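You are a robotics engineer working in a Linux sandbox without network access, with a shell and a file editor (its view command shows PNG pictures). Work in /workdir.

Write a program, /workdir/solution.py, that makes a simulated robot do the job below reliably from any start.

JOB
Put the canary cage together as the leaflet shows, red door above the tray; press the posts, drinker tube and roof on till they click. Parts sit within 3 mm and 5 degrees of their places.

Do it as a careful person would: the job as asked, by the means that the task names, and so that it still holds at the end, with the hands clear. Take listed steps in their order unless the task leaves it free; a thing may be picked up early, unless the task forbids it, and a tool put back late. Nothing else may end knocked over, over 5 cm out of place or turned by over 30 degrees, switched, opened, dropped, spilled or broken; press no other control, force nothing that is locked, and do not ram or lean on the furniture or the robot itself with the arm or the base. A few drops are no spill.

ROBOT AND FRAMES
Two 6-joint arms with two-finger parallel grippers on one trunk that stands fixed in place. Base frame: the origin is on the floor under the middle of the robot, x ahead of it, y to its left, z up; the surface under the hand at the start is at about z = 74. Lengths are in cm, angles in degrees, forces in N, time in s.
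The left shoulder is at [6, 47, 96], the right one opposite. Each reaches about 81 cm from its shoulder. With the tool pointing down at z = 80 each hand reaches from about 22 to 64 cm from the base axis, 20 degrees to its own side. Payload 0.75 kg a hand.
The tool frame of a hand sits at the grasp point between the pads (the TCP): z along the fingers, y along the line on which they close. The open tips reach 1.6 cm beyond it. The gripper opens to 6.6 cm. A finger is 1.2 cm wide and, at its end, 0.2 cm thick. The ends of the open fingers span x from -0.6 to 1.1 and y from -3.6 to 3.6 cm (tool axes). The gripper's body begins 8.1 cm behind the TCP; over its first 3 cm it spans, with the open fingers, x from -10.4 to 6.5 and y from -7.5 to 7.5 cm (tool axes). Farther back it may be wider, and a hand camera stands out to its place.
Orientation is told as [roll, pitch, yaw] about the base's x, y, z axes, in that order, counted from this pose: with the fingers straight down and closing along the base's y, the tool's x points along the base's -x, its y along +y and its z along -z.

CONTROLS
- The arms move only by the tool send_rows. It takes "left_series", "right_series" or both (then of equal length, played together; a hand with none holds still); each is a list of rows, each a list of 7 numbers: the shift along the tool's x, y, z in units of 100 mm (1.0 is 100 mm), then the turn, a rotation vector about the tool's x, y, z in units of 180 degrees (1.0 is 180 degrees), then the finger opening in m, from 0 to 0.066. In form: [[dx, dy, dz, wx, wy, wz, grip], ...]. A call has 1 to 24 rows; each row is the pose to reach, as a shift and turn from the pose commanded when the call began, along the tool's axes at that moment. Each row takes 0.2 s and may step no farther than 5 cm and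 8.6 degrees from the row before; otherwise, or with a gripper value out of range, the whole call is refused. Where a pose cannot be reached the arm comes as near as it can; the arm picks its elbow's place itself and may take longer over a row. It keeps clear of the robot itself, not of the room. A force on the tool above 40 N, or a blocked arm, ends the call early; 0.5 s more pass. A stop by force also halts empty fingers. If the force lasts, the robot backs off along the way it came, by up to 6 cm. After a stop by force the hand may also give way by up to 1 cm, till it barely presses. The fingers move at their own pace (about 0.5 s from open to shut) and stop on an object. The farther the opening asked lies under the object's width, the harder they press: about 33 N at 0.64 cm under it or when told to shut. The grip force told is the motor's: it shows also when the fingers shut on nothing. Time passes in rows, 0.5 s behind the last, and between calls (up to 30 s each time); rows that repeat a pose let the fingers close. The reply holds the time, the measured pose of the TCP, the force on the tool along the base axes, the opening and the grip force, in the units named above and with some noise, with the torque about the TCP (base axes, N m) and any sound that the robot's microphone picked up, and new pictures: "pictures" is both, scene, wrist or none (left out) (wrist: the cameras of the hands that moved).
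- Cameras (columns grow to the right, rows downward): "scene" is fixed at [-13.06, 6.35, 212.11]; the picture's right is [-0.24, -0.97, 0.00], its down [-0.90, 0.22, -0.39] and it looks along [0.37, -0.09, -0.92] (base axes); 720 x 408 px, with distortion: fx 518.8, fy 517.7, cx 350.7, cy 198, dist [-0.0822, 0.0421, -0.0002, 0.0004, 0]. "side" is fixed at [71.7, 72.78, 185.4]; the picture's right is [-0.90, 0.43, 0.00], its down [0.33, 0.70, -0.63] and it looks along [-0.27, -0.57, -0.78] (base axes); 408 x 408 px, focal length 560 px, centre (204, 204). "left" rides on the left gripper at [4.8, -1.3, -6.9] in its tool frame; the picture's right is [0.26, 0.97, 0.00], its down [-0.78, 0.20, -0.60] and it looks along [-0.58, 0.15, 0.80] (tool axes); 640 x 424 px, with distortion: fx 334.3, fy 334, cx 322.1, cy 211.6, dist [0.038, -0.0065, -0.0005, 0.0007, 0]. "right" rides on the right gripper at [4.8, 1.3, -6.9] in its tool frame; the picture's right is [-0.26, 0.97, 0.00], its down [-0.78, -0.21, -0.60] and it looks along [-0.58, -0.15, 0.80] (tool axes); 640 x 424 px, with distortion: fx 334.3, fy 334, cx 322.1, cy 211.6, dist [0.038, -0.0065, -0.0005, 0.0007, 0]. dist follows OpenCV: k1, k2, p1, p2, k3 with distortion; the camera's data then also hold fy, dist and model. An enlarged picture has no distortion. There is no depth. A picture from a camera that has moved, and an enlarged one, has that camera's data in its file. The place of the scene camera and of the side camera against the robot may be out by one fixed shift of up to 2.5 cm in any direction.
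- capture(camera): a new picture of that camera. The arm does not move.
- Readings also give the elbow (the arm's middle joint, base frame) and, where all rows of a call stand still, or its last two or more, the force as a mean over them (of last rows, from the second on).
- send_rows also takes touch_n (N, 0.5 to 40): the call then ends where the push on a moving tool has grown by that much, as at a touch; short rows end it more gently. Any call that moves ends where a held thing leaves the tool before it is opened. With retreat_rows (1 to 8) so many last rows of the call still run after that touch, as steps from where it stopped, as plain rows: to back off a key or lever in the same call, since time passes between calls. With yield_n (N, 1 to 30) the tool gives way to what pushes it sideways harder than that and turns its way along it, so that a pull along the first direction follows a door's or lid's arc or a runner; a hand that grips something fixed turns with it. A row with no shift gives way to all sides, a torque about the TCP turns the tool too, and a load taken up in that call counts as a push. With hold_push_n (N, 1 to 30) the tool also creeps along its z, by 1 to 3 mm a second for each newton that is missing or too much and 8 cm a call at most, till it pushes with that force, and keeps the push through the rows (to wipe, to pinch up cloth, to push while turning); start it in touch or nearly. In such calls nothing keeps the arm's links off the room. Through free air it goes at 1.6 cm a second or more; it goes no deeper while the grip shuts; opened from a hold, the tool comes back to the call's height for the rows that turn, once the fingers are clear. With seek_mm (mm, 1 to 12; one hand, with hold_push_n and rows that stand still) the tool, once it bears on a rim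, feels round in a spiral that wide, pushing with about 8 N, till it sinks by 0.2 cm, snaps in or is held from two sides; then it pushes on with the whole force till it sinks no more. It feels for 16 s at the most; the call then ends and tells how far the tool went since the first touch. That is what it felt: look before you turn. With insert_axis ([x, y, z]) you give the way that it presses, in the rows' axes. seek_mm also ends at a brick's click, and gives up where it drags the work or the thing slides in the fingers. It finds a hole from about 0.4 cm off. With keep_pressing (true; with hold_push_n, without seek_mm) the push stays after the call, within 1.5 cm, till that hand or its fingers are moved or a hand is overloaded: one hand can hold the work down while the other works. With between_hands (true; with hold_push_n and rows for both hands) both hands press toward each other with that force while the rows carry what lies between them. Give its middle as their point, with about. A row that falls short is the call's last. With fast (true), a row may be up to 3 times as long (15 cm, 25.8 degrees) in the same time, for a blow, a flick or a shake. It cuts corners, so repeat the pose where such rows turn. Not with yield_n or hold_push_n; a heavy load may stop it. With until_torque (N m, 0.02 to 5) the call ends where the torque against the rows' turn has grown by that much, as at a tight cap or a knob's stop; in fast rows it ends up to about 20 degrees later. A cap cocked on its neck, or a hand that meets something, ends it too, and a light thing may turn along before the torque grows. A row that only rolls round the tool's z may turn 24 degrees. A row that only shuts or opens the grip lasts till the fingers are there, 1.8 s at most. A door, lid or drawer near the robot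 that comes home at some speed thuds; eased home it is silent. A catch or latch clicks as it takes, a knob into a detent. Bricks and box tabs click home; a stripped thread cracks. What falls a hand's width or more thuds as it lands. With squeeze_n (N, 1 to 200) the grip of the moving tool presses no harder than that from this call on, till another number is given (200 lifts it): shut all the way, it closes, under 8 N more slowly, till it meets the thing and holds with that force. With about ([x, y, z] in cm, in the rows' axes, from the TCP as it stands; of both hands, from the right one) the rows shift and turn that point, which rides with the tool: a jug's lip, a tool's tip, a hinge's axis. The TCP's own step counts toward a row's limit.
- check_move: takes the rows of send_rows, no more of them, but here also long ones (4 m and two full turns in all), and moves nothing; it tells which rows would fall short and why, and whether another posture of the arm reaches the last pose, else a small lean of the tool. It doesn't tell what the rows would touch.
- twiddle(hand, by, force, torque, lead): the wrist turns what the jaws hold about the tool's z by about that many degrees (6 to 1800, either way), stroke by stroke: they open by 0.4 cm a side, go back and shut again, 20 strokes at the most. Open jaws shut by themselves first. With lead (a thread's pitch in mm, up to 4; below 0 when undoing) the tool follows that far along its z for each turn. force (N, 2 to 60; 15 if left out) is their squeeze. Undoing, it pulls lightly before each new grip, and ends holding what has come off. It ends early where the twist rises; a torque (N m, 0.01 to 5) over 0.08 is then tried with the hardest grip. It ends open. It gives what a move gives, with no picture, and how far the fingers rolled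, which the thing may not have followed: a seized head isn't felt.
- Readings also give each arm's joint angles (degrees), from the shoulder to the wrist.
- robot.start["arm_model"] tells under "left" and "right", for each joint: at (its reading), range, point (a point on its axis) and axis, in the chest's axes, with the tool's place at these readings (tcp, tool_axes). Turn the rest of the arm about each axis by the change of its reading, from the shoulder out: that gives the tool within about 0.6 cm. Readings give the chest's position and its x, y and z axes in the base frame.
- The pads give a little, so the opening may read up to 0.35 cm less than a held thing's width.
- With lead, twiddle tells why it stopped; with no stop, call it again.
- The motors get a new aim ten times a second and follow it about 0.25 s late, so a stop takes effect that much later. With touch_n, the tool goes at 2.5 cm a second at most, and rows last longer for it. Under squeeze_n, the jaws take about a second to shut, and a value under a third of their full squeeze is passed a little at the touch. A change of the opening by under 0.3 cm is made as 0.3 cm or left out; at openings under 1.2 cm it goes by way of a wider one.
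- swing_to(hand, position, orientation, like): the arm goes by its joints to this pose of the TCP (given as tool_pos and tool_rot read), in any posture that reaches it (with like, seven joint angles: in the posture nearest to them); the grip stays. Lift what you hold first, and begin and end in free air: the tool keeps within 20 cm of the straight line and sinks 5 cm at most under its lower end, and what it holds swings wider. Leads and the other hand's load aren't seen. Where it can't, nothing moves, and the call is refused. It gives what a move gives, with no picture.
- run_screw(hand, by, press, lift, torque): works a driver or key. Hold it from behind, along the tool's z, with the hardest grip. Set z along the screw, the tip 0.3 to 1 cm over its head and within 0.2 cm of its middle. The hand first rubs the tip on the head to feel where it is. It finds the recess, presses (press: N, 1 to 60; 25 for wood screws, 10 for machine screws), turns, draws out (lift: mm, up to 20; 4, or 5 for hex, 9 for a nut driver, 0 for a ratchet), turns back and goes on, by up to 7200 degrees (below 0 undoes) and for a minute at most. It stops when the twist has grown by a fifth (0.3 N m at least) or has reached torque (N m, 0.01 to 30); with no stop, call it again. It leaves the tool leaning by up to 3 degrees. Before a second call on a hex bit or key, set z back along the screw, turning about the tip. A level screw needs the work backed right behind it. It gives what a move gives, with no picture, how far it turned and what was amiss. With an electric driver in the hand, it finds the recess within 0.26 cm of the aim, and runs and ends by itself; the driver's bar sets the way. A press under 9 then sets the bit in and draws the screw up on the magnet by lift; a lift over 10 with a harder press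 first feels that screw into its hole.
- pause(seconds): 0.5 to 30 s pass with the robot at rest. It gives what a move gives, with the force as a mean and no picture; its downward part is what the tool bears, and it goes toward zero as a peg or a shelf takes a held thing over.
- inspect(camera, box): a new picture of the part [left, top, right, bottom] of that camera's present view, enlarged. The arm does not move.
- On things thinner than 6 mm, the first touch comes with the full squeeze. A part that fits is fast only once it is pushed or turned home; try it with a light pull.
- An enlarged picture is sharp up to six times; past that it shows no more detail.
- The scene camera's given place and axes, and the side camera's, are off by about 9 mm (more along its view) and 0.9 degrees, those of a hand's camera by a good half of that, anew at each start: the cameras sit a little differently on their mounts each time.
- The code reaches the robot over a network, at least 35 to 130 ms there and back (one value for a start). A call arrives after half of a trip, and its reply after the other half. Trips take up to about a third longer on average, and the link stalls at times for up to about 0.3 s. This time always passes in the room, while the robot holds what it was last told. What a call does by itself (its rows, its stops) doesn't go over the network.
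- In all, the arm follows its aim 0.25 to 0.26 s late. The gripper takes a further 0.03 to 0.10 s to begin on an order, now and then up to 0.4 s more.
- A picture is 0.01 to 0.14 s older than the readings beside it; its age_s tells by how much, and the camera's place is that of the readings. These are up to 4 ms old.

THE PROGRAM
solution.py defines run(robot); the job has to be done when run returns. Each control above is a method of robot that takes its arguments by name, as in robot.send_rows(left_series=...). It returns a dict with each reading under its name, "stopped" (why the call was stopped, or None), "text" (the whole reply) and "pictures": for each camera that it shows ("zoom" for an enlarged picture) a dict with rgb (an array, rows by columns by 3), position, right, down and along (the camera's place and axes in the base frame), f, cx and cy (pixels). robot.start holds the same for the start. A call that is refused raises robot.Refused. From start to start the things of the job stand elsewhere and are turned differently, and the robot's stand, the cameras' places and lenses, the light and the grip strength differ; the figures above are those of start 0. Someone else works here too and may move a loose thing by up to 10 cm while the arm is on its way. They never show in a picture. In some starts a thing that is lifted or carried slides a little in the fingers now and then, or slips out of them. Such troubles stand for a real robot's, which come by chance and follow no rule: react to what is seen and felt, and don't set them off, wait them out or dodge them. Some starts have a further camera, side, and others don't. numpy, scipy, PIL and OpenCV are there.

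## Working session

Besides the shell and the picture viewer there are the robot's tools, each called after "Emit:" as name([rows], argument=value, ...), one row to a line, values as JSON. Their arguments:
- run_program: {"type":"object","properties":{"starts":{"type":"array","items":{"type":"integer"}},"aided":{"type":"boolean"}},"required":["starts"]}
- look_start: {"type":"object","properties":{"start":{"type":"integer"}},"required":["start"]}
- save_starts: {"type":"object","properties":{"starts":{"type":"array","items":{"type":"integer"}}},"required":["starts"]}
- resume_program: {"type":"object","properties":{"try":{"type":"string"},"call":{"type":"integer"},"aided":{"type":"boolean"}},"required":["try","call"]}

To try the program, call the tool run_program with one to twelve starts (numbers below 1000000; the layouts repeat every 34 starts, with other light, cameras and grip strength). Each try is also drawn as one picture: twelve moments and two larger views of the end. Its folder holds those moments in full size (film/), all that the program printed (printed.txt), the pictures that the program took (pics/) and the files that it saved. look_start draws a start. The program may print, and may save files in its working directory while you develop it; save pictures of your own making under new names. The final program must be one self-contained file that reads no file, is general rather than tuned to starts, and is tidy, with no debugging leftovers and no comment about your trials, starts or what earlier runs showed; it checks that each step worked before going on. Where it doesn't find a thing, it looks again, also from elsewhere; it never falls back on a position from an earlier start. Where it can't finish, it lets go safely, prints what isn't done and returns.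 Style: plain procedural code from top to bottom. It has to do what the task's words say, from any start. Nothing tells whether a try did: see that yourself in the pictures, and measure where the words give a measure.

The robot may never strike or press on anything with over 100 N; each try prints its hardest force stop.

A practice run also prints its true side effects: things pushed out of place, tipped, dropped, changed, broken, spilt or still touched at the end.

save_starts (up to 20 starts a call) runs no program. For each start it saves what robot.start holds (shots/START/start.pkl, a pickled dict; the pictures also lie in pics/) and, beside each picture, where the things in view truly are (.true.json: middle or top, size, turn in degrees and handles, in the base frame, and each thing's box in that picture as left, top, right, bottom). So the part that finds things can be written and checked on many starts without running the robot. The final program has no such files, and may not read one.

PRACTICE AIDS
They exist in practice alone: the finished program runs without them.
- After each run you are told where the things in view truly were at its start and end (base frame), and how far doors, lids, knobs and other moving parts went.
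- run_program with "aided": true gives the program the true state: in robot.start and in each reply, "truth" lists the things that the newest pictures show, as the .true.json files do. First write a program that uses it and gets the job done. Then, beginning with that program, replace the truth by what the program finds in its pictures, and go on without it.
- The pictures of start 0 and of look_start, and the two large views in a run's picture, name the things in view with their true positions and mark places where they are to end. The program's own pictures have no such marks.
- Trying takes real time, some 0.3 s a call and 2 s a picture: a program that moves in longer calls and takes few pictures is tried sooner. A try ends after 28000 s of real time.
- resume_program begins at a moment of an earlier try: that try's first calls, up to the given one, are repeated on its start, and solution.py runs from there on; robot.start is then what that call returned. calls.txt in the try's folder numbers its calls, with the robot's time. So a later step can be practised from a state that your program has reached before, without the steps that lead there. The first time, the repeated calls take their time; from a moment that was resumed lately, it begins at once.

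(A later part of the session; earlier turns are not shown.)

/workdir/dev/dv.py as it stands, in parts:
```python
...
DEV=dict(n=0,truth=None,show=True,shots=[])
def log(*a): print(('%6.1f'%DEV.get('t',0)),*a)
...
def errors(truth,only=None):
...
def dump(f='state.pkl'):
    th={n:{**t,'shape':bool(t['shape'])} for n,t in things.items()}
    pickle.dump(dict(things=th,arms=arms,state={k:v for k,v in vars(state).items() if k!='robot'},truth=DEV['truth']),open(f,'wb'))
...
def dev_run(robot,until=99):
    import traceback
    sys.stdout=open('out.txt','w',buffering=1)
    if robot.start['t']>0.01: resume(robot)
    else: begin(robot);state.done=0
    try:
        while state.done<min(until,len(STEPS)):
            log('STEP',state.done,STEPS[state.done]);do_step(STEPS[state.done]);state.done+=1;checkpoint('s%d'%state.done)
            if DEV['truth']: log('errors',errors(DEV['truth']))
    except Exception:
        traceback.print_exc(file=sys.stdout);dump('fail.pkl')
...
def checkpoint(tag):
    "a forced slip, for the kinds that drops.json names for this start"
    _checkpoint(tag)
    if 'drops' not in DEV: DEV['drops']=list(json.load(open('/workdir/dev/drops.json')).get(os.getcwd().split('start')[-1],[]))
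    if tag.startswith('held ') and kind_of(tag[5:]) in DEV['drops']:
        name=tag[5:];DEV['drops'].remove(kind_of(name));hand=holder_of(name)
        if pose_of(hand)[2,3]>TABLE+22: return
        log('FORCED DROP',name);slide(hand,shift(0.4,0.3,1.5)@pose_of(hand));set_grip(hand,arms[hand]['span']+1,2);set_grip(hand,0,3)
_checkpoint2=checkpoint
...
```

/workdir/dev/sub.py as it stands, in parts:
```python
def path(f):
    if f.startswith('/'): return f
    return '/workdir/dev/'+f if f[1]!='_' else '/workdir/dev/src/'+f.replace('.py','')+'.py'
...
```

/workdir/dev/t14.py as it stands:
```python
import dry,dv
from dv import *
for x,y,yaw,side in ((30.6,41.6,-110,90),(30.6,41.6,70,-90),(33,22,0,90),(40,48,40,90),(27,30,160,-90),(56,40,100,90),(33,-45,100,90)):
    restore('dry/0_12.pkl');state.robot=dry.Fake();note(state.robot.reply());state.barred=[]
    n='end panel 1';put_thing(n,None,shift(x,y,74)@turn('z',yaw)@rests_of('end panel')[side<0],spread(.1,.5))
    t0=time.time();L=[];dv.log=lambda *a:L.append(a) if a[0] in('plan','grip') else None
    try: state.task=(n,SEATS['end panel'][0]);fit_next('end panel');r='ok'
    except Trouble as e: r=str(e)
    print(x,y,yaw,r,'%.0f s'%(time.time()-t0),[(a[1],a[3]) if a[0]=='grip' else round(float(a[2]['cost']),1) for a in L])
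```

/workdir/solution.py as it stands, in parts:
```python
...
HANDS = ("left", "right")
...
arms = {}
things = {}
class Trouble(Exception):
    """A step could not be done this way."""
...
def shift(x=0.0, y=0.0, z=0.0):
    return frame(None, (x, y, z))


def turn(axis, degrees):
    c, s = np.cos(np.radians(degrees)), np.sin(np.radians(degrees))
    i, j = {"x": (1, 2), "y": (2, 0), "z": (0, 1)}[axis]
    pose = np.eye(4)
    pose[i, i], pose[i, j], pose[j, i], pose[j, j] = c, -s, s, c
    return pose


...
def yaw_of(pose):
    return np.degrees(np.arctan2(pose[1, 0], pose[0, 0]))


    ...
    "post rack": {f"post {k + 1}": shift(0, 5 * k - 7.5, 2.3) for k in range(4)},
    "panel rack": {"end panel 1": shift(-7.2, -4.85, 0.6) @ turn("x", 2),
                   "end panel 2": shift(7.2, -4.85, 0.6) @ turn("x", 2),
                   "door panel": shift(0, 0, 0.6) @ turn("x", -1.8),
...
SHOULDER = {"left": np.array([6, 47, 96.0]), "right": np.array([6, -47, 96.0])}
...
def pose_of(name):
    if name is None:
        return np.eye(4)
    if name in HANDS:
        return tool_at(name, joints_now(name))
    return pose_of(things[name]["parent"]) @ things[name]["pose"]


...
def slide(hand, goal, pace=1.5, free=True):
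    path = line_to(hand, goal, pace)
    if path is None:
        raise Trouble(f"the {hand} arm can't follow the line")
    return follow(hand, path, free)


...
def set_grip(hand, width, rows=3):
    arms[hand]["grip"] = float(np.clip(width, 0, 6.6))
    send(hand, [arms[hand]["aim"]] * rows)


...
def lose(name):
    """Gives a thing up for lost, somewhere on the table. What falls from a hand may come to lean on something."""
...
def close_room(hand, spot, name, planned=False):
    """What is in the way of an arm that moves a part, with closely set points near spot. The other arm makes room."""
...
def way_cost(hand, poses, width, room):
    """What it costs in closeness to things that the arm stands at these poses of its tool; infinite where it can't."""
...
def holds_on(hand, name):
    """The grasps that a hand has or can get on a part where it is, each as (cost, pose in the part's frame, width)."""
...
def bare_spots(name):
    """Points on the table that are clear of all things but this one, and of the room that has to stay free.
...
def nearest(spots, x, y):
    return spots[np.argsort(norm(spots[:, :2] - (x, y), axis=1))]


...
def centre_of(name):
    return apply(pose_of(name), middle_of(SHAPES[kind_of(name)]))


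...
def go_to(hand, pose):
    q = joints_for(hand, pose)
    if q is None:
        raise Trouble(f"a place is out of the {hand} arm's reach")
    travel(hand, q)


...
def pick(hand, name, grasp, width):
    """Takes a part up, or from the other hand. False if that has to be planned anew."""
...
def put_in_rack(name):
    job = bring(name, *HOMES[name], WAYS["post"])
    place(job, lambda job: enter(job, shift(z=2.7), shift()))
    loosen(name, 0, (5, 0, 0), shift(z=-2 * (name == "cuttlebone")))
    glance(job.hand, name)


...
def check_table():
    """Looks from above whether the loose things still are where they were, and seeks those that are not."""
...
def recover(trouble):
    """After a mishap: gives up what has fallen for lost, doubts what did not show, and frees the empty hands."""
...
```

```bash
cd /workdir/dev; echo '{}' > drops.json; ls; ls dry | head; (timeout 300 python dry.py 18 > /tmp/dry18.txt 2>&1 &) ; timeout 400 python t14.py; sed -n 275,322p src/h_survey.py
```

```text
__pycache__
armdata.pkl
build.py
built.py
built_046.py
cp.py
d1.txt
d2.txt
dall.sh
dall.txt
dfrom.py
drops.json
dry
dry.py
dry_a.txt
dry_b.txt
dv.py
e.py
e1.py
e2.py
e3.py
e4.py
ev.py
exp.py
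fd.pkl
fin.py
hv.py
kin0.py
lay
lg.sh
lib0.py
low.py
m.py
m_cuttle.py
m_feeder.py
m_fing.py
m_foot.py
m_grille.py
m_panel.py
m_perch.py
m_post.py
m_rack.py
m_roof.py
m_tray.py
m_tube.py
mont.py
o.png
o1.png
o1.txt
o2.txt
ortho.py
ortho0.png
ortho1.png
ov
ovs.py
p.prof
plan.py
plot.py
rep.py
rot.py
scenes0.png
scenes1.png
scenes2.png
scenes3.png
scenes4.png
scenes5.png
src
src_bak_0045
src_bak_0150
src_bak_0240
src_bak_046
src_bak_0525
src_bak_0655
src_bak_2040
stub.py
sub.py
sv
sv.py
sv.txt
t.py
t1.py
t11.py
t12.py
t13.py
t14.py
t2.py
ts.py
vw.py
wb.py
why.py
0.txt
0_1.pkl
0_10.pkl
0_11.pkl
0_12.pkl
0_13.pkl
0_14.pkl
0_15.pkl
0_16.pkl
0_17.pkl
30.6 41.6 -110 ok 11 s [31.8, ('left', 'width 3.60 of 3.60'), 18.7, ('right', 'width 0.40 of 0.40'), 4.4, ('left', 'width 0.40 of 0.40'), 0.0]
30.6 41.6 70 the arms can't bring the end panel to its place 11 s [31.8, ('left', 'width 3.60 of 3.60'), 18.7, ('right', 'width 0.40 of 0.40'), inf]
33 22 0 the arms can't bring the end panel to its place 1 s [inf]
40 48 40 ok 9 s [31.6, ('left', 'width 3.60 of 3.60'), 19.0, ('right', 'width 0.40 of 0.40'), 4.4, ('left', 'width 0.40 of 0.40'), 0.0]
27 30 160 the arms can't bring the end panel to its place 0 s [inf]
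56 40 100 ok 8 s [31.3, ('left', 'width 3.60 of 3.60'), 18.8, ('right', 'width 0.40 of 0.40'), 4.4, ('left', 'width 0.40 of 0.40'), 0.0]
33 -45 100 ok 2 s [15.9, ('right', 'width 3.60 of 3.60'), 3.1, ('left', 'width 0.40 of 0.40'), 0.0]
        steps[::100] = 0
        turns = Rotation.from_rotvec(0.09 * steps[:, :3]).as_matrix() @ np.repeat(turns[best], 100, 0)
        spots = np.repeat(spots[best], 100, 0) + 0.7 * steps[:, 3:]
    return [pose for k, pose in enumerate(poses)
            if all(gap(pose, other)[0] + gap(pose, other)[1] / 5 > 3 for other in poses[:k])][:5]


def spot_panel(name):
    """Seeks a fallen panel near where it was last, from above and from two sides. It may lean on those in the rack."""
    shape, before = SHAPES[kind_of(name)], pose_of(name)
    focus, views = np.r_[apply(before, middle_of(shape))[:2], TABLE + 5], []
    hand = min(HANDS, key=lambda hand: norm(SHOULDER[hand] - focus) + 100 * (arms[hand]["holds"] is not None))
    for other in left_in("panel rack"):
        loosen(other, 0, (4, 0, 0))
    for camera in ("scene", hand, hand):
        if camera == hand:
            places = [q for _, q in viewpoints(hand, focus, 13, room_for(hand), (35, 50, 65))]
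            places.sort(key=lambda q: -min(norm(apply(view["back"], tool_at(hand, q)[:3, 3])) for view in views))
            run_path(hand, next(filter(None, (find_path(hand, q, room_for(hand)) for q in places)), [joints_now(hand)]))
        pic = take_picture(camera, focus, 22)
        for other in left_in("panel rack"):
            sight(pic, other, 0.35)
        views.append(new_tints(pic, name, focus))
    cov, finds = spread(0.4, 2.5, shift(*middle_of(shape))), []
    for pose in tumbled(name, views, focus, yaw_of(before)):
        fits = np.array([best_fit(view, shape, view["back"] @ pose, cov, view["others"])[2:] for view in views])
        finds.append((fits[:, 0] @ fits[:, 1] / (fits[:, 1].sum() + 200), len(finds), pose))
    log("spot panel", [round(float(f[0]), 2) for f in finds], apply(max(finds)[2], middle_of(shape)), max(finds)[2][2, :3])
    if max(finds)[0] < 0.36:
        return False
    add_thing(name, shape, None, max(finds)[2], cov)
    measure([name], None, apply(pose_of(name), shape["corners"]), 14, 0.01, [hand], most=3)
    if apply(pose_of(name), shape["corners"])[:, 2].max() < TABLE + 1.1:
        put_on_table(take_picture(hand, focus, 22), name, pose_of(name))
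    return True


def find(name):
    """Finds a thing anywhere on the table: from above, and else with the hands' cameras, place by place."""
    before = pose_of(name)[:3, 3] if name in things else None
    lose(name)
    draw_back()
    if back_in_rack(name) or name in PANELS and spot_panel(name) or spot(overview(), name):
        return
    places = [(x, y, TABLE) for x in (20, 42) for y in (-50, -25, 0, 25, 45)]
    for place in places if before is None else [before] + sorted(places, key=lambda place: norm(place - before)):
        hand = min(HANDS, key=lambda hand: norm(SHOULDER[hand] - place) + 100 * (arms[hand]["holds"] is not None))
        views = viewpoints(hand, np.array(place), 14, room_for(hand), (50, 65))
```

```bash
cd /workdir/dev; cat src/m_run.py; cat src/l_seat.py
```

```text
# ---------------------------------------------------------------- the job

def get_ready():
    for hand in HANDS:
        take_aim(hand)
        run_path(hand, [raised(joints_now(hand), 15), rest_angles(hand)])
    missing = survey()
    for hand in HANDS:
        calibrate(hand)
        park(hand)
    for name in missing:
        find(name)
    state.site = site_for_cage()
    state.keep_free = apply(state.site, FLOOR_PLAN)


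def stand_for(name):
    """Moves the base, if need be, to where the grille or the tray can be put in."""
    site = site_for(name)
    log("site", name, site[:3, 3], yaw_of(site), "moved", gap(site, pose_of("base")), "cage site", state.site[:3, 3])
    needed = apply(site, ROOM_FOR[name])
    state.keep_free = np.vstack([needed, apply(state.site, FLOOR_PLAN)])
    if name == "tray" or gap(site, pose_of("base"))[0] > 0:
        make_room(needed, 3)
    move_base(site, 0.7)


def stand_for_cage():
    """Moves the base to its site. While it is still low, each arm gets a feeder within its reach."""
    site = site_for_cage()
    state.keep_free = np.vstack([apply(pose, FLOOR_PLAN) for pose in (site, pose_of("base"))])
    make_room(apply(site, FLOOR_PLAN), 7)
    move_base(site, np.clip(pose_of("base")[0, 3] - 32.5, 0.3, 1.5))
    state.keep_free = apply(pose_of("base"), FLOOR_PLAN)
    for hand in HANDS:
        name = min(("feeder 1", "feeder 2"), key=lambda name: norm(centre_of(name) - SHOULDER[hand]))
        if norm(centre_of(name) - SHOULDER[hand]) > 55:
            bring_over(name, hand)
    close_tray()


def fitting_cost(name, seat):
    routes = pose_of("base") @ routes_to(kind_of(name), seat)
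    plan = plan_for(name, routes, np.inf if kind_of(name) == "post" else 9.0)
    return min(plan["cost"], 60) + 0.001 * norm(centre_of(name) - routes[0, -1, :3, 3])


def choose(kind):
    """The next part of a kind, and its seat: the farthest free seat comes first, with the part that suits it best."""
    names = [name for name in things if kind_of(name) == kind and name not in state.seated]
    taken = [pose[:3, 3] for name, pose in state.seated.items() if kind_of(name) == kind]
    seats = [seat for seat in SEATS[kind] if all(norm(seat[:3, 3] - place) > 3 for place in taken)]
    spots = (pose_of("base") @ np.array(seats))[:, :3, 3]
    seat = seats[np.argmax(spots[:, 0] + 0.2 * norm(spots - centre_of(names[0]), axis=1))]
    return min(names, key=lambda name: fitting_cost(name, seat)) if len(names) > 1 else names[0], seat


def fit_next(kind):
    """Fits one more part of a kind; after a mishap, it is the same part for the same seat."""
    name, seat = state.task = state.task or choose(kind)
    if kind in ("grille", "tray") and things[name]["parent"] is None:
        stand_for(name)
    if things[name]["parent"] == "perch rack":
        glance("scene", "perch rack", wary=True)
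    if kind in ("clip panel", "door panel") and things[name]["parent"] == "panel rack":
        bring_rack_near(name)
    fit(name, seat)


def check_table():
    """Looks from above whether the loose things still are where they were, and seeks those that are not."""
    astray = []
    for y in (-35, 20):
        pic = take_picture("scene", (42, y, TABLE), 32)
        names = [name for name in loose(things) if name not in RACKED and (centre_of(name)[1] < -8) == (y < 0)]
        astray += [name for name in names if sight(pic, name, 0.35) is False]
    for name in astray:
        if glance("scene", name, 0.35) is False:
            draw_back()
            if glance("scene", name, 0.35) is False:
                forget(name)
    for name, thing in things.items():
        if thing["shape"] is None and thing["parent"] is None and "camera" not in name:
            find(name)


def recover(trouble):
    """After a mishap: gives up what has fallen for lost, doubts what did not show, and frees the empty hands."""
    for hand, arm in arms.items():
        arm["needs"] = []
        if has_lost(hand):
            name, arm["holds"] = arm["holds"], None
            lose(name)
    for hand, arm in arms.items():
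        if arm["holds"] is None:
            if clearance(hand, joints_now(hand), room_for(hand)) < 1:
                slide(hand, shift(z=2) @ pose_of(hand) @ shift(z=-3), free=False)
            park(hand)
    if isinstance(trouble, Astray):
        unsettle(trouble.args[0])
        state.faint.add(trouble.args[0])
    if isinstance(trouble, OutOfReach):
        state.barred = []
    if isinstance(trouble, OutOfReach) and trouble.args[0] in loose(things):
        forget(trouble.args[0])
        state.fallen.discard(trouble.args[0])


def finish():
    close_tray()
    for hand in HANDS:
        park(hand, 60)


STEPS = ["ready", "grille", "tray", "tray home", "cage site", *["post"] * 4, "clip panel", "door panel", "rack",
         "end panel", "end panel", "perch", "perch", "cuttlebone", "foot", "feeder", "feeder", "tube", "roof", "finish"]
CHORES = {"ready": get_ready, "tray home": close_tray, "cage site": stand_for_cage,
          "rack": put_rack_back, "finish": finish}


def do_step(step):
    """Does a step of the job, and tries it again after a mishap."""
    trouble, state.task, state.faint, state.barred = None, None, set(), []
    for attempt in range(5):
        try:
            if trouble:
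                print(f"{step}: {trouble}; trying again")
                recover(trouble)
            if trouble and step != "ready" or step not in ("ready", "tray home", "rack", "finish"):
                check_table()
            if isinstance(trouble, OutOfReach) and trouble.args[0] in loose(things):
                empty_hands()
                clear_around(trouble.args[0])
            elif isinstance(trouble, OutOfReach) or step in ("grille", "tray") and attempt == 2:
                empty_hands()
            return CHORES[step]() if step in CHORES else fit_next(step)
        except (Trouble, state.robot.Refused) as error:
            trouble = error
            checkpoint("trouble")
    raise trouble


def give_up():
    """Puts down what the hands hold, and draws them back."""
    for hand in HANDS:
        try:
            empty_hands()
            park(hand, 60)
        except (Trouble, state.robot.Refused) as trouble:
            print(f"The {hand} hand stays where it is: {trouble}")


def run(robot):
    begin(robot)
    for done, step in enumerate(STEPS):
        try:
            do_step(step)
        except Exception as trouble:
            give_up()
            print(f"Stopped: {trouble}. Not done: {', '.join(STEPS[done:])}")
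            return
    print("The cage is put together.")


# ---------------------------------------------------------------- seating a part
# A job names a part, its hand, its seat on a host (mostly the base) and the ground, which is the host or what the
# host sits on. A step is a pose against that seat.

# The points of a part that have to meet their place, how much each axis of the seat matters, and how closely (cm).
FITS = {"grille": ([(x, y, 0) for x in (-8.9, 8.9) for y in (-5.1, 5.1)], (1, 1, 0.5), 0.13),
        "tray": ([(-8.3, 7.4, 0.7), (8.3, 7.4, 0.7)], (0.8, 0.3, 1), 0.1), "post": ([(0, 0, -1.7)], (1, 1, 0.4), 0.06),
        "clip panel": ([(-9.5, 0, 0), (9.5, 0, 0)], (1, 1, 0.3), 0.1),
        "door panel": ([(-9.5, 0, 0), (9.5, 0, 0)], (1, 1, 0.3), 0.1),
        "end panel": ([(-5.5, 0, 0), (5.5, 0, 0)], (1, 1, 0.3), 0.1),
        "perch": ([(0, -5.6, 0), (0, 5.6, 0)], (0.6, 1, 0.4), 0.1),
        "cuttlebone": ([(0, 0, -3.5)], (0.6, 1, 0.4), 0.1), "foot": ([(0, 2.1, 1.6), (0, 3.8, 3)], (1, 1, 0.6), 0.08),
        "feeder": ([(-1.6, 1.7, 3), (1.6, 1.7, 3)], (1, 1, 0.5), 0.09), "tube": ([(0, 0, 0)], (1, 1, 0.4), 0.06),
        "roof": ([(x, y, 0) for x in (-10, 10) for y in (-6, 6)], (1, 1, 0.4), 0.08)}


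def seat_of(job):
    return pose_of(job.host) @ job.seat


def tool_for(job, step):
    return seat_of(job) @ step @ job.twin @ inv(things[job.name]["pose"])


def step_of(job):
    return inv(seat_of(job)) @ pose_of(job.name) @ inv(job.twin)


def lead(job, step, pace=1.0, free=False):
    """Takes the part to a step. Gives how far from it the part's tips stay, along the seat's axes."""
    if not slide(job.hand, tool_for(job, step), pace, free=free):
        raise Trouble(f"the {job.kind} was stopped")
    tips = FITS[job.kind][0]
    miss = (apply(step_of(job), tips) - apply(step, tips)).mean(0)
    log("  lead", step[:3, 3], "miss", miss, "force", arms[job.hand]["force"], "width", arms[job.hand]["width"], true_error(job.name))
    return miss


def see_held(job):
    """Sees how the held part lies against its host, and gives whether it showed."""
    tips, weights, tolerance = FITS[job.kind]
    spots = apply(pose_of(job.name) @ inv(job.twin), tips)
    radius = norm(spots - spots.mean(0), axis=1).max() * 0.7 + 5
    axes = np.diag(weights) @ seat_of(job)[:3, :3].T
    seen = measure([job.name, job.host, job.ground], job.host, spots, radius, tolerance, [OTHER[job.hand]], axes, 5)
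    for name in (job.name, job.ground):
        if seen[name].count(False) > 1 and True not in seen[name]:
            raise Astray(name)
    return True in seen[job.name]


def doubt_hold(job):
    """Allows for the part having slid in the fingers, which is mostly downwards."""
    loosen(job.name, (0.1, 0.1, 0.5), 0)
    loosen(job.name, 0, (0.3, 1.5, 0.3), inv(things[job.name]["pose"]))


def line_up(job, step):
    """Brings the held part closely to a step."""
    tips, weights, tolerance = FITS[job.kind]
    glance(job.hand, job.name)
    see_held(job)
    lead(job, step, free=True)
    settle(job.hand, tool_for(job, step), 1.2 * tolerance, apply(things[job.name]["pose"] @ inv(job.twin), tips),
           np.diag(weights) @ seat_of(job)[:3, :3].T)


def clicked():
    return "snap" in state.heard or "click" in state.heard


def press_home(job):
    """Presses the part straight down, harder each time, till it clicks; what slides in the fingers is followed up."""
    for _ in range(2):
        aside = np.zeros(3)
        for force in (14, 21, 27, 33):
            path = line_to(job.hand, tool_for(job, shift(*aside)), 0.4)
            give = give_for(job.hand, np.array([0, 0, -force]), seat_of(job)[:3, 3])
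            done = follow(job.hand, path + path[-1:] * 2, False, give, 2)
            log("  press", force, step_of(job)[:3, 3], "force", arms[job.hand]["force"], state.heard)
            aside[:2] = np.clip(aside[:2] - 0.6 * apply(step_of(job), FITS[job.kind][0]).mean(0)[:2], -0.3, 0.3)
            if clicked() and (job.kind != "roof" or force > 30) or not done:
                break
        follow(job.hand, [joints_now(job.hand)] * 2, False)
        if clicked():
            return
        loosen(job.name, 0.4, 3)
        see_held(job)
    raise Trouble(f"the {job.kind} does not click")


def enter(job, above, inside):
    """Lines the part up over an opening and lowers it in; where it meets the rim, it goes up and looks again."""
    for _ in range(4):
        line_up(job, above)
        if lead(job, inside, 0.3)[2] < 0.45 or job.kind == "post" and clicked():
            return
        lead(job, shift(z=1) @ above)
        doubt_hold(job)
        loosen(job.ground, (0.15, 0.15, 0), (0, 0, 0.6))
    raise Trouble(f"the {job.kind} does not go in")


def lay_grille(job):
    """The grille goes down tilted, one corner first and into the base's corner; the walls then guide its edges."""
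    enter(job, job.way[1], job.way[2])
    loosen("base", (0.3, 0.3, 0), (0, 0, 1))
    lead(job, shift(*step_of(job)[:2, 3], -0.1), 0.4)


def start_tray(job):
    lead(job, shift(0, -13.6, 0.9), free=True)
    line_up(job, shift(0, -13.1, 0.17))
    lead(job, shift(0, -11, 0.15), 0.4)
    lead(job, shift(0, -8.2, -0.15), 0.6)


def push(name, ways):
    """Pushes a part with shut fingers along the best of some ways, and draws the hand back."""
    _, hand, way = best_push(name, ways)
    if hand is None:
        raise Trouble(f"the {name} can't be pushed home")
    way = inv(pose_of("base")) @ way
    reserve(hand, pose_of("base") @ way)
    set_grip(hand, 0, 1)
    go_to(hand, pose_of("base") @ way[0])
    sight(take_picture(hand), "base")
    slide(hand, pose_of("base") @ way[1], 1.0)
    measure(["base"], hand, [(pose_of("base") @ way[2])[:3, 3]], 12, 0.12, (), pose_of("base")[:3, 1:3].T, 2)
    settle(hand, pose_of("base") @ way[1], 0.15, tries=2)
    slide(hand, pose_of("base") @ way[2], 0.5, free=False)
    log("pushed", name, (inv(pose_of("base")) @ pose_of(hand) - way[2])[:3, 3], arms[hand]["force"])
    for back in ((0, -1.2, 0.4), (0, -2.5, 5)):
        slide(hand, pose_of("base") @ shift(*back) @ way[2], 1.0, free=False)
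    arms[hand]["needs"] = []
    loosen("base", (0.3, 0.4, 0), (0, 0, 1.5))


def tray_out():
    """Sees how far the tray stands out of its place: about where it is thought to be, or else all along its slot."""
    home = SEATS["tray"][0]
    for pose, within in ((things["tray"]["pose"], 0.8), (home @ shift(y=-4), 3)):
        put_thing("tray", "base", pose, spread((0.1, within, 0.06), 0.4))
        knob, along = apply(pose_of("tray"), [(0, -6.4, 1)]), pose_of("base")[:3, 1:2].T
        if True in measure(["tray", "base"], "base", knob, 10 + within, 0.07, HANDS, along)["tray"]:
            log("tray out", home[1, 3] - things["tray"]["pose"][1, 3], true_error("tray"))
            return home[1, 3] - things["tray"]["pose"][1, 3]
    raise Astray("tray")


def close_tray():
    """Pushes the tray in by its knob, till the base gives way a little, and looks whether it is home."""
    for tolerance in (0.14, 0.16, 0.2, 0.24, 0.28):
        out = tray_out()
        ways = tray_pushes(pose_of("base"), out)
        if out < tolerance or out < 0.28 and best_push("tray", ways)[1] is None:
            return
        push("tray", ways)
        put_thing("tray", "base", SEATS["tray"][0], spread(0.2, 0.4))
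    raise Trouble("the tray is not home")


def right_cuttlebone():
    """The cuttlebone is let go leaning; a push on its top, as far as the wires, stands it upright."""
    push("cuttlebone", pushes(pose_of("base"), [(0, 1.8, 21), (0, 3, 14.9), (0, 5, 14.9)]))


def set_post(job):
    enter(job, shift(z=2.1), shift(z=0.8))
    if not clicked():
        press_home(job)


def slide_panel(job):
    """Slides a panel down between its posts. Where it stops short, it binds or has slid in the fingers."""
    enter(job, shift(z=15.6), shift(z=12.8))
    for depth in (0.2, 0.5, 0.8):
        high = lead(job, shift(z=-depth), 1.0)[2] - depth
        if high < 0.25:
            return
        lead(job, shift(z=high + 1))
        doubt_hold(job)
        see_held(job)
    raise Trouble(f"the {job.kind} does not slide down")


def lower_into_cage(job):
    line_up(job, job.way[0])
    for step in job.way[1:-2]:
        lead(job, step, 1.0, free=True)
    line_up(job, job.way[-2])
    lead(job, job.way[-1], 0.4)


def centre(hand, name, seat):
    """Moves a held part that hangs in a window sideways, to the window's middle; where it sticks, it is led farther."""
    axis, step = (pose_of("base") @ seat)[:3, 0], 0.0
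    measure([name, "base"], "base", [centre_of(name)], 7, 0.05, [OTHER[hand]], axis[None], 3)
    for _ in range(6):
        off = (centre_of(name) - (pose_of("base") @ seat)[:3, 3]) @ axis
        log("  centre", name, "%.2f" % off, true_error(name))
        if abs(off) < 0.06:
            return
        step = np.clip(off + 0.5 * step * (step * off > 0), -0.45, 0.45)
        slide(hand, shift(*-step * axis) @ pose_of(hand), 0.3, free=False)


def hang(job):
    """The part goes in till it meets the panel, and down along it. A look shows whether its hook is behind the sill."""
    tips = FITS[job.kind][0]
    for more in (0.25, 0.35, 0.5):
        line_up(job, job.way[0])
        lead(job, shift(y=more) @ job.way[1], 0.4)
        lead(job, shift(0, more - 0.1, 0.05), 0.3)
        loosen(job.name, 0.12, (4, 1, 2), shift(*middle_of(SHAPES[job.kind])))
        loosen("base", (more, more, 0), (0, 0, 1))
        seen = see_held(job)
        miss = (apply(step_of(job), tips) - tips).mean(0)
        log("  hung", seen, miss, true_error(job.name))
        if seen and miss[1] > -0.35 and miss[2] < 0.45:
            return centre(job.hand, job.name, job.seat)
        withdraw(job)
    raise Trouble(f"the {job.kind} does not hook on")


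def press_tube(job):
    """The press shifts the foot in its window, so the tube then brings it back to the middle."""
    enter(job, shift(z=1.2), shift(z=0.3))
    press_home(job)
    put_thing("foot", job.hand, inv(pose_of(job.hand)) @ pose_of("foot"), spread(0.2, 2))
    try:
        slide(job.hand, shift(z=0.3) @ pose_of(job.hand), 0.3, free=False)
        centre(job.hand, "foot", SEATS["foot"][0])
    finally:
        put_thing("foot", "base", SEATS["foot"][0], spread(0.2, 2))


def press_roof(job):
    enter(job, shift(z=1.5), shift(z=0.4))
    press_home(job)


SEATING = {"grille": lay_grille, "tray": start_tray, "post": set_post,
           "clip panel": slide_panel, "door panel": slide_panel, "end panel": slide_panel,
           "perch": lower_into_cage, "cuttlebone": lower_into_cage, "foot": hang, "feeder": hang,
           "tube": press_tube, "roof": press_roof}


def is_seated(job):
    """Looks whether a part that has been let go sits in its place; if it seems not to, takes a closer look."""
    corners = SHAPES[job.kind]["corners"]
    for tolerance in (0.16, 0.08):
        spots = apply(pose_of(job.name), [corners.min(0), corners.max(0)])
        seen = measure([job.name, job.host, "base"], job.host, spots, size_of(job.name) + 1, tolerance, HANDS)[job.name]
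        off = norm(apply(step_of(job), corners) - corners, axis=1).max()
        log("seated?", job.name, seen, "off %.2f" % off, untwist(step_of(job)) * [1, 1, 1, 57, 57, 57], true_error(job.name))
        if True in seen and off < 0.6:
            return True
        loosen(job.name, 0.4, 3, shift(*middle_of(SHAPES[job.kind])))
    return False


def withdraw(job):
    """Takes the held part back from where it is to the start of its way."""
    for step in job.way[::-1]:
        if norm(step[:3, 3]) > norm(step_of(job)[:3, 3]) + 0.3:
            slide(job.hand, tool_for(job, step), 1.0, free=False)


def bring(name, host, seat, ways):
    """Fetches a part and takes it to the start of one of the ways to its seat. Gives the job."""
    routes = routes_to(kind_of(name), seat, ways)
    begun = [np.less(gap(pose_of(host) @ route[-1], pose_of(name)), (4, 20)).all() for route in routes]
    hand, route = fetch(name, routes[begun] if any(begun) else routes, host)
    twin = inv(seat @ ways[0][-1]) @ route[-1]
    job = SimpleNamespace(name=name, kind=kind_of(name), hand=hand, host=host, ground=things[host]["parent"] or host,
                          seat=seat, twin=twin, way=inv(seat) @ route @ inv(twin))
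    checkpoint("held " + name)
    reserve(hand, [tool_for(job, step) for step in job.way])
    if any(begun):
        withdraw(job)
    go_to(hand, tool_for(job, job.way[0]))
    return job


def place(job, seating):
    """Seats the held part and lets go of it; after a mishap, the part is drawn back instead."""
    doubt_hold(job)
    loosen(job.ground, (0.05, 0.05, 0), (0, 0, 0.2))
    sight(take_picture(job.hand), job.ground)
    state.heard = ""
    try:
        seating(job)
    except Trouble:
        if not has_lost(job.hand):
            withdraw(job)
        raise
    loosen(job.ground, (0.15, 0.15, 0), (0, 0, 0.6))
    last = job.way[-1] if job.kind == "tray" else shift()
    put_thing(job.name, job.host, job.seat @ last @ job.twin, spread(0.25, 2, shift(*middle_of(SHAPES[job.kind]))))
    let_go(job.hand, job.name)


def fit(name, seat):
    """Puts a part in its place on the cage. A click shows that it is home, or else a look."""
    kind = kind_of(name)
    job = bring(name, "foot" if kind == "tube" else "base", seat, WAYS[kind])
    place(job, SEATING[kind])
    if kind == "cuttlebone":
        right_cuttlebone()
    if not (tray_out() < 10.5 if kind == "tray" else kind in ("post", "tube", "roof") or is_seated(job)):
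        raise Trouble(f"the {kind} is not in its place")
    state.seated[name] = seat @ job.twin
    if kind == "post" or "panel" in kind:
        things["base"]["shape"] = SHAPES["base"] = combine(SHAPES["base"], SHAPES[kind], seat @ job.twin)
        forget(name)


def put_in_rack(name):
    job = bring(name, *HOMES[name], WAYS["post"])
    place(job, lambda job: enter(job, shift(z=2.7), shift()))
    loosen(name, 0, (5, 0, 0), shift(z=-2 * (name == "cuttlebone")))
    glance(job.hand, name)


def set_aside(name):
    """Puts a part out of the way: into a rack if it doesn't stand well on the table, and else where there is room."""
    if name in HOMES:
        with suppress(OutOfReach):
            return put_in_rack(name)
    elif name in SMALL:
        with suppress(OutOfReach):
            return fetch(name, None)
        return bring_over(name, max(HANDS, key=lambda hand: norm(centre_of(name) - SHOULDER[hand])))
    return fetch(name, None)
```

```bash
cd /workdir/dev; cat > stub_flat.py <<'E'
import sys, traceback
sys.path.insert(0, '/workdir/dev')
import dv
from dv import *
def run(robot):
    dev_run(robot, 1)
    sys.stdout=open('out2.txt','w',buffering=1)
    try:
        for _ in range(4):
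            opts=[(hs[0][0],n,h,hs[0]) for n in ('end panel 1','end panel 2') for h in HANDS for hs in [holds_on(h,n)] if hs]
            _,name,hand,hold=min(opts,key=lambda o:o[0]);log('take',name,hand)
            if pick(hand,name,*hold[1:]): break
        back=inv(things[name]['pose']);done=False
        for spot in nearest(bare_spots(name),36,0.7*SHOULDER[hand][1]):
            for dy in (0,30,-30,60,-60,90,-90):
                pose=shift(*spot)@turn('z',yaw_of(pose_of(name))+dy)@shift(0,6,2)@turn('x',20)
                if way_cost(hand,[pose@back,shift(z=5)@pose@back],3,close_room(hand,spot,name))<1: done=True;break
            if done: break
        go_to(hand,shift(z=5)@pose@back);slide(hand,pose@back);log('FORCED DROP',pose[:3,3])
        set_grip(hand,3,2);arms[hand]['holds']=None;lose(name);slide(hand,pose_of(hand)@shift(z=-6),2,free=False)
        trouble=Trouble('dropped')
        for attempt in range(3):
            try:
                recover(trouble);check_table()
                log('errors',errors(DEV['truth'],['end panel']),centre_of(name),pose_of(name)[2,:3],[(t['centre'],t['tilt']) for t in DEV['truth'] if 'end' in t['name']])
                put_in_rack(name);log('IN RACK');break
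            except Trouble as e:
                trouble=e;log('trouble',e)
    except Exception:
        traceback.print_exc(file=sys.stdout);dump('fail.pkl')
    sys.stdout=sys.__stdout__
E
cp stub_flat.py ../solution.py; cat /tmp/dry18.txt
```

```text
18 cpu 29 t 104 grips 4 ['3 tray home: "local variable \'\'width\'\' is not defined"']
```

Emit:
run_program(starts=[314,303,308,320], aided=true)

```text
start 314: the program ran to its end; ended at 237 s after 126 calls; force stops 0; side effects: none; picture: runs/047_start314/film.png
truly, at the start (base frame, cm): cage base middle [45.7, -11.7, 76.3], turned 94.0 degrees; dirt tray middle [31.5, 16.9, 75.0], turned 90.0 degrees; floor grille middle [28.5, -33.9, 75.1], turned -91.0 degrees; door panel middle [52.4, 22.6, 81.5], turned -100.0 degrees; clip panel middle [55.4, 22.0, 81.5], turned 80.0 degrees; end panel middle [48.0, 30.6, 81.5], turned -100.0 degrees; end panel middle [45.5, 16.4, 81.5], turned -100.0 degrees; perch middle [37.6, -32.6, 75.8], turned 1.0 degrees; perch middle [41.2, -32.6, 75.8], turned 1.0 degrees; cuttlebone middle [36.0, -56.0, 77.5], turned -136.0 degrees; seed feeder middle [29.9, -63.2, 76.0], turned -179.0 degrees; seed feeder middle [36.5, -49.7, 76.0], turned -90.0 degrees; drinker foot middle [30.3, -14.0, 76.1], turned -67.0 degrees; corner post middle [59.5, -1.8, 83.0], turned -85.0 degrees; corner post middle [59.9, -6.8, 83.0], turned -85.0 degrees; corner post middle [60.4, -11.7, 83.0], turned -85.0 degrees
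truly, at the end (base frame, cm): cage base middle [45.7, -11.7, 76.3], turned 94.0 degrees; dirt tray middle [31.5, 16.9, 75.0], turned 90.0 degrees; floor grille middle [28.5, -33.9, 75.1], turned -91.0 degrees; door panel middle [52.4, 22.6, 81.5], turned -100.0 degrees; clip panel middle [55.4, 22.0, 81.5], turned 80.0 degrees; end panel middle [47.7, 30.5, 81.5], turned -100.0 degrees; end panel middle [45.5, 16.4, 81.5], turned -100.0 degrees; perch middle [37.6, -32.6, 75.8], turned 1.0 degrees; perch middle [41.2, -32.6, 75.8], turned 1.0 degrees; cuttlebone middle [36.0, -56.0, 77.5], turned -136.0 degrees; seed feeder middle [29.9, -63.2, 76.0], turned -179.0 degrees; seed feeder middle [36.5, -49.7, 76.0], turned -90.0 degrees; drinker foot middle [30.3, -14.0, 76.1], turned -67.0 degrees; corner post middle [59.5, -1.8, 83.0], turned -85.0 degrees; corner post middle [59.9, -6.8, 83.0], turned -85.0 degrees; corner post middle [60.4, -11.7, 83.0], turned -85.0 degrees
done 1 cpu 50 rss ['324948']

start 303: the program ran to its end; ended at 254 s after 128 calls; force stops 0; side effects: none; picture: runs/047_start303/film.png
truly, at the start (base frame, cm): cage base middle [46.9, -6.3, 76.3], turned -91.0 degrees; dirt tray middle [36.1, 23.3, 75.0], turned -90.0 degrees; floor grille middle [32.0, -36.0, 75.1], turned -89.0 degrees; door panel middle [56.3, 22.6, 81.5], turned -103.0 degrees; clip panel middle [59.3, 21.9, 81.5], turned 77.0 degrees; end panel middle [52.3, 30.9, 81.5], turned -103.0 degrees; end panel middle [49.1, 16.8, 81.5], turned -103.0 degrees; perch middle [42.0, -27.1, 75.8], turned 2.0 degrees; perch middle [45.6, -27.0, 75.8], turned 2.0 degrees; cuttlebone middle [32.6, -14.3, 77.5], turned 64.0 degrees; seed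 feeder middle [37.7, -53.6, 76.0], turned -165.0 degrees; seed feeder middle [58.5, -57.5, 76.0], turned -89.0 degrees; drinker foot middle [60.0, 4.2, 76.1], turned -90.0 degrees; corner post middle [60.0, -5.1, 83.0], turned -93.0 degrees; corner post middle [59.7, -10.1, 83.0], turned -93.0 degrees; corner post middle [59.5, -15.1, 83.0], turned -93.0 degrees
truly, at the end (base frame, cm): cage base middle [46.9, -6.3, 76.3], turned -91.0 degrees; dirt tray middle [36.1, 23.3, 75.0], turned -90.0 degrees; floor grille middle [32.0, -36.0, 75.1], turned -89.0 degrees; door panel middle [56.3, 22.6, 81.5], turned -103.0 degrees; clip panel middle [59.3, 21.9, 81.5], turned 77.0 degrees; end panel middle [52.2, 30.9, 81.5], turned 77.0 degrees; end panel middle [49.1, 16.8, 81.5], turned -103.0 degrees; perch middle [42.0, -27.1, 75.8], turned 2.0 degrees; perch middle [45.6, -27.0, 75.8], turned 2.0 degrees; cuttlebone middle [32.6, -14.3, 77.5], turned 64.0 degrees; seed feeder middle [37.7, -53.6, 76.0], turned -165.0 degrees; seed feeder middle [58.5, -57.5, 76.0], turned -89.0 degrees; drinker foot middle [60.0, 4.2, 76.1], turned -90.0 degrees; corner post middle [60.0, -5.1, 83.0], turned -93.0 degrees; corner post middle [59.7, -10.1, 83.0], turned -93.0 degrees; corner post middle [59.5, -15.1, 83.0], turned -93.0 degrees
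done 1 cpu 41 rss ['230196']

start 308: the program ran to its end; ended at 585 s after 377 calls; force stops 0; side effects: none; picture: runs/047_start308/film.png
truly, at the start (base frame, cm): cage base middle [43.9, -6.4, 76.3], turned 95.0 degrees; dirt tray middle [38.9, 21.3, 75.0], turned -98.0 degrees; floor grille middle [28.1, -40.6, 75.1], turned -88.0 degrees; door panel middle [61.9, 21.7, 81.5], turned -86.0 degrees; clip panel middle [65.0, 21.9, 81.5], turned 94.0 degrees; end panel middle [55.7, 28.5, 81.5], turned -86.0 degrees; end panel middle [56.7, 14.1, 81.5], turned -86.0 degrees; perch middle [37.9, -35.3, 75.8], turned 3.0 degrees; perch middle [41.5, -35.1, 75.8], turned 3.0 degrees; cuttlebone middle [40.7, -23.9, 77.5], turned 125.0 degrees; seed feeder middle [30.0, -55.0, 76.0], turned -19.0 degrees; seed feeder middle [45.4, -56.0, 76.0], turned -109.0 degrees; drinker foot middle [24.5, 1.9, 76.1], turned -27.0 degrees; corner post middle [57.4, -3.5, 83.0], turned -94.0 degrees; corner post middle [57.0, -8.5, 83.0], turned -94.0 degrees; corner post middle [56.6, -13.5, 83.0], turned -94.0 degrees
truly, at the end (base frame, cm): cage base middle [43.9, -6.4, 76.3], turned 95.0 degrees; dirt tray middle [39.0, 21.3, 75.0], turned -98.0 degrees; floor grille middle [28.1, -40.6, 75.1], turned -88.0 degrees; door panel middle [61.9, 21.7, 81.5], turned -86.0 degrees; clip panel middle [65.0, 21.9, 81.5], turned 94.0 degrees; end panel middle [55.7, 28.4, 81.5], turned 94.0 degrees; end panel middle [56.7, 14.1, 81.5], turned -86.0 degrees; perch middle [37.9, -35.3, 75.8], turned 3.0 degrees; perch middle [41.5, -35.1, 75.8], turned 3.0 degrees; cuttlebone middle [40.7, -23.9, 77.5], turned 125.0 degrees; seed feeder middle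 [30.0, -55.0, 76.0], turned -19.0 degrees; seed feeder middle [45.4, -56.0, 76.0], turned -109.0 degrees; drinker foot middle [24.5, 1.9, 76.1], turned -27.0 degrees; corner post middle [57.4, -3.5, 83.0], turned -94.0 degrees; corner post middle [57.0, -8.5, 83.0], turned -94.0 degrees; corner post middle [56.6, -13.5, 83.0], turned -94.0 degrees
done 1 cpu 42 rss ['234528']

start 320: the program ran to its end; ended at 99 s after 46 calls; force stops 0; side effects: jaula end is still touched; picture: runs/047_start320/film.png
truly, at the start (base frame, cm): cage base middle [40.6, 3.8, 76.3], turned -94.0 degrees; dirt tray middle [25.7, 31.9, 75.0], turned -86.0 degrees; floor grille middle [22.9, -18.5, 75.1], turned -83.0 degrees; door panel middle [49.8, 38.2, 81.5], turned -82.0 degrees; clip panel middle [52.9, 38.6, 81.5], turned 98.0 degrees; end panel middle [43.1, 44.6, 81.5], turned -82.0 degrees; end panel middle [45.1, 30.3, 81.5], turned -82.0 degrees; perch middle [33.1, -17.7, 75.8], turned -5.0 degrees; perch middle [36.6, -18.1, 75.8], turned -5.0 degrees; cuttlebone middle [57.3, -12.2, 77.5], turned -169.0 degrees; seed feeder middle [24.2, -39.3, 76.0], turned 149.0 degrees; seed feeder middle [32.0, -39.0, 76.0], turned -138.0 degrees; drinker foot middle [27.1, 7.4, 76.1], turned 0.0 degrees; corner post middle [56.0, 16.2, 83.0], turned -97.0 degrees; corner post middle [55.4, 11.3, 83.0], turned -97.0 degrees; corner post middle [54.8, 6.3, 83.0], turned -97.0 degrees
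truly, at the end (base frame, cm): cage base middle [40.6, 3.8, 76.3], turned -94.0 degrees; dirt tray middle [25.7, 31.9, 75.0], turned -86.0 degrees; floor grille middle [22.9, -18.5, 75.1], turned -83.0 degrees; door panel middle [49.8, 38.2, 81.5], turned -82.0 degrees; clip panel middle [52.9, 38.6, 81.5], turned 98.0 degrees; end panel middle [43.1, 44.5, 84.8], turned -82.0 degrees; end panel middle [45.1, 30.3, 81.5], turned -82.0 degrees; perch middle [33.1, -17.7, 75.8], turned -5.0 degrees; perch middle [36.6, -18.1, 75.8], turned -5.0 degrees; cuttlebone middle [57.3, -12.2, 77.5], turned -169.0 degrees; seed feeder middle [24.2, -39.3, 76.0], turned 149.0 degrees; seed feeder middle [32.0, -39.0, 76.0], turned -138.0 degrees; drinker foot middle [27.1, 7.4, 76.1], turned 0.0 degrees; corner post middle [56.0, 16.2, 83.0], turned -97.0 degrees; corner post middle [55.4, 11.3, 83.0], turned -97.0 degrees; corner post middle [54.8, 6.3, 83.0], turned -97.0 degrees
done 1 cpu 45 rss ['231836']
```

```bash
cd /workdir/dev; cat /tmp/dry18.txt; echo; cat dry.py; echo; tail -25 dry/18.txt; grep -n "def set_grip" -A16 src/f_motion.py
```

```text
18 cpu 29 t 104 grips 4 ['3 tray home: "local variable \'\'width\'\' is not defined"']

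"kinematic dry run of the whole job with a perfect robot and no pictures"
import dv,traceback
from dv import *
class Fake:
    class Refused(Exception): pass
    def __init__(s): s.t=0;s.q={h:arms[h]['read'].copy() for h in HANDS};s.w={h:6.6 for h in HANDS};s.next=0
    def reply(s):
        r={'t':s.t,'stopped':None,'text':'heard: snap'}
        for h in HANDS:
            p=tool_at(h,s.q[h])@DOWN;sg=np.where([1,0,0,1,0,1],-1 if h=='left' else 1,1)
            r.update({h+'_tool_pos':p[:3,3],h+'_tool_rot':Rotation.from_matrix(p[:3,:3]).as_euler('xyz',degrees=True),h+'_joint angles':np.insert(s.q[h]*sg,2,0),h+'_gripper_width':s.w[h],h+'_ft_force':[0,0,0]})
        return r
    def swing_to(s,**k): return s.reply()
def follow(hand,path,free=True,press=None,hold=0,**o):
    r=state.robot;r.q[hand]=path[-1]-arms[hand]['offset'];arms[hand]['flex']*=0;r.t+=.2*len(path)+.8;r.w[hand]=arms[hand]['span'] if arms[hand]['holds'] else arms[hand]['grip'];note(r.reply());return True
def set_grip(hand,width,rows=3,**o):
    r=state.robot;r.w[hand]=sys._getframe(1).f_locals['width'] if width==0 else width;arms[hand]['grip']=width;r.t+=1.5;note(r.reply())
def measure(names,*a,**k): return {n:[True] for n in names}
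dv.find_again=None
dv.check_table=lambda:None;dv.follow=follow;dv.set_grip=set_grip;dv.measure=measure;dv.sight=lambda *a,**k:True;dv.take_picture=lambda *a,**k:None;dv.checkpoint=lambda t:None
def distance_to(name,points): return plan_of(name).query(points[:,:2])[0].min()
def truth_of(s):
    tr=[]
    for cam in('scene','side','left','right'):
        f=f'/workdir/shots/{s}/pics/000_{cam}.true.json'
        if os.path.exists(f):
            t2=json.load(open(f));t2=t2 if isinstance(t2,list) else t2['things']
            tr+=[t for t in t2 if not any(t['name']==u['name'] and norm(np.subtract(t['centre'],u['centre']))<.5 for u in tr)]
    return tr
def load(s):
    F=sorted(glob.glob(f'/workdir/runs/02[6-9]_start{s}/cp/*_s1.pkl')+glob.glob(f'/workdir/runs/0[3-9]?_start{s}/cp/*_s1.pkl'))
    if F:
        restore(F[-1]);state.robot=Fake();note(state.robot.reply())
        top=(state.table>0).astype('u1');cells=np.vstack([np.argwhere(top),*(cells_of(apply(pose_of(n),things[n]['shape']['corners'])) for n in loose(things))])
        state.table=cv2.distanceTransform(cv2.fillConvexPoly(top,cv2.convexHull(cells[:,::-1].astype('i4')),1),cv2.DIST_L2,5)*CELL
        return
    st=pickle.load(open(f'/workdir/shots/{s}/start.pkl','rb'));begin(SimpleNamespace(start=st));pic={**prepare(st['pictures']['scene']),'camera':'scene camera'}
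    seen={n:search([pic],n) for n in('roof','tube')};map_table([pic]);TB=state.table,state.clutter
    restore(glob.glob('/workdir/runs/017_start0/cp/*')[0]);tr=truth_of(s);by=lambda n:[t for t in tr if t['name']==n];cov=spread(.1,.5)
    rng=np.random.default_rng(s)
    for h in HANDS: arms[h]['offset']=rng.normal(size=6)*[1,.5,.5,2,2,2]
    def put(n,t): put_thing(n,None,shift(*t['centre'])@turn('z',t['yaw'])@shift(*-middle_of(SHAPES[kind_of(n)])),cov)
    for n,k in(('base','cage base'),('tray','dirt tray'),('grille','floor grille'),('cuttlebone','cuttlebone'),('foot','drinker foot')): put(n,by(k)[0])
    for i,t in enumerate(by('seed feeder')): put(f'feeder {i+1}',t)
    d=by('door panel')[0];put_thing('panel rack',None,shift(*d['centre'][:2],74)@turn('z',d['yaw'])@shift(0,-.7,0),cov)
    p=by('perch');put_thing('perch rack',None,shift(*np.mean([t['centre'][:2] for t in p],0),74)@turn('z',p[0]['yaw']),cov)
    p=by('corner post');a,b=np.array(p[0]['centre']),np.array(p[1]['centre']);u=(b-a)/norm(b-a)
    put_thing('post rack',None,shift(*(a+7.5*u)[:2],74)@turn('z',np.degrees(np.arctan2(u[1],u[0]))-90),cov)
    for r in RACKED:
        for n,pl in RACKED[r].items(): put_thing(n,r,pl,cov)
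    F=glob.glob(f'/workdir/runs/*_start{s}/cp/*_s1.pkl');known={}
    if F: D=pickle.load(open(F[0],'rb'));known={n:D['things'][n]['pose'] for n in('roof','tube')}
    for n,lo,hi in(('roof',(50,-45),(58,-30)),('tube',(by('floor grille')[0]['centre'][0]-4,-15),(by('floor grille')[0]['centre'][0]+4,12))):
        if n in known: put_thing(n,None,known[n],cov);continue
        best=[];cand=[P for P in seen[n] if P[0,3]<66 and abs(P[1,3])<65][:2]
        for k in range(150):
            things[n]['pose']=P=cand[k] if k<len(cand) else shift(*rng.uniform(lo,hi),74)@turn('z',rng.uniform(0,360) if n=='tube' else rng.normal(-90,8))@rests_of(n)[0]
            pts=apply(P,SHAPES[n]['cloud']);dd=min(distance_to(o,pts) for o in loose(things) if o!=n);best.append((min(dd,3.5)+9*(k<len(cand) and dd>1),-len(best),P))
            if dd>3.5 or best[-1][0]>9: break
        things[n]['pose']=max(best)[2]
    top=(TB[0]>0).astype('u1');cells=np.vstack([np.argwhere(top),*(cells_of(apply(pose_of(n),things[n]['shape']['corners'])) for n in loose(things))])
    state.table=cv2.distanceTransform(cv2.fillConvexPoly(top,cv2.convexHull(cells[:,::-1].astype('i4')),1),cv2.DIST_L2,5)*CELL;state.clutter=np.zeros((0,3))
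    state.robot=Fake();note(state.robot.reply());state.site=site_for_cage();state.keep_free=apply(state.site,FLOOR_PLAN);state.done=1
if __name__=='__main__':
    out=sys.stdout;os.makedirs('dry',exist_ok=True)
    for s in map(int,sys.argv[1].split(',')):
        sys.stdout=open(f'dry/{s}.txt','w',buffering=1);t0=time.process_time();load(s);fails=[]
        for k in range(1,int(sys.argv[2]) if len(sys.argv)>2 else len(STEPS)):
            log('STEP',k,STEPS[k],'cpu %.0f'%(time.process_time()-t0));dump(f'dry/{s}_{k}.pkl')
            try: do_step(STEPS[k])
            except Exception as e: dump(f'dry/{s}_f.pkl');traceback.print_exc(file=sys.stdout);fails.append(f'{k} {STEPS[k]}: {e}');break
        txt=open(f'dry/{s}.txt').read()
        print(s,'cpu %.0f t %.0f'%(time.process_time()-t0,state.robot.t),'grips',txt.count(' grip '),fails,file=out,flush=True)

  96.1   lead [  0.  -13.6   0.9] miss [-0.  0.  0.] force [0. 0. 0.] width 0.6 ERR [ 7.05 17.81  1.24] tilt 0
  97.1   lead [  0.   -13.1    0.17] miss [0. 0. 0.] force [0. 0. 0.] width 0.6 ERR [ 7.05 18.31  0.51] tilt 0
  97.1    settle left 0.000
  99.1   lead [  0.   -11.     0.15] miss [-0. -0.  0.] force [0. 0. 0.] width 0.6 ERR [ 7.05 20.41  0.49] tilt 0
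 100.9   lead [ 0.   -8.2  -0.15] miss [ 0.  0. -0.] force [0. 0. 0.] width 0.6 ERR [ 7.05 23.21  0.19] tilt 0
 104.0 tray out 8.2 ERR [ 7.05 23.21  0.34] tilt 0
 104.0 STEP 3 tray home cpu 29
 104.0 tray out 8.2 ERR [ 7.05 23.21  0.34] tilt 0
Traceback (most recent call last):
  File "/workdir/dev/dry.py", line 70, in <module>
    try: do_step(STEPS[k])
         ~~~~~~~^^^^^^^^^^
  File "/workdir/dev/src/m_run.py", line 138, in do_step
    return CHORES[step]() if step in CHORES else fit_next(step)
           ~~~~~~~~~~~~^^
  File "/workdir/dev/src/l_seat.py", line 160, in close_tray
    push("tray", ways)
    ~~~~^^^^^^^^^^^^^^
  File "/workdir/dev/src/l_seat.py", line 127, in push
    set_grip(hand, 0, 1)
    ~~~~~~~~^^^^^^^^^^^^
  File "/workdir/dev/dry.py", line 17, in set_grip
    r=state.robot;r.w[hand]=sys._getframe(1).f_locals['width'] if width==0 else width;arms[hand]['grip']=width;r.t+=1.5;note(r.reply())
                            ~~~~~~~~~~~~~~~~~~~~~~~~~^^^^^^^^^
KeyError: "local variable ''width'' is not defined"
121:def set_grip(hand, width, rows=3):
122-    arms[hand]["grip"] = float(np.clip(width, 0, 6.6))
123-    send(hand, [arms[hand]["aim"]] * rows)
124-
125-
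126-# ---------------------------------------------------------------- keeping clear
127-
128-def free_hands():
129-    return [hand for hand in HANDS if arms[hand]["holds"] is None]
130-
131-
132-def holder_of(name):
133-    while name in things:
134-        name = things[name]["parent"]
135-    return name
136-
137-
```

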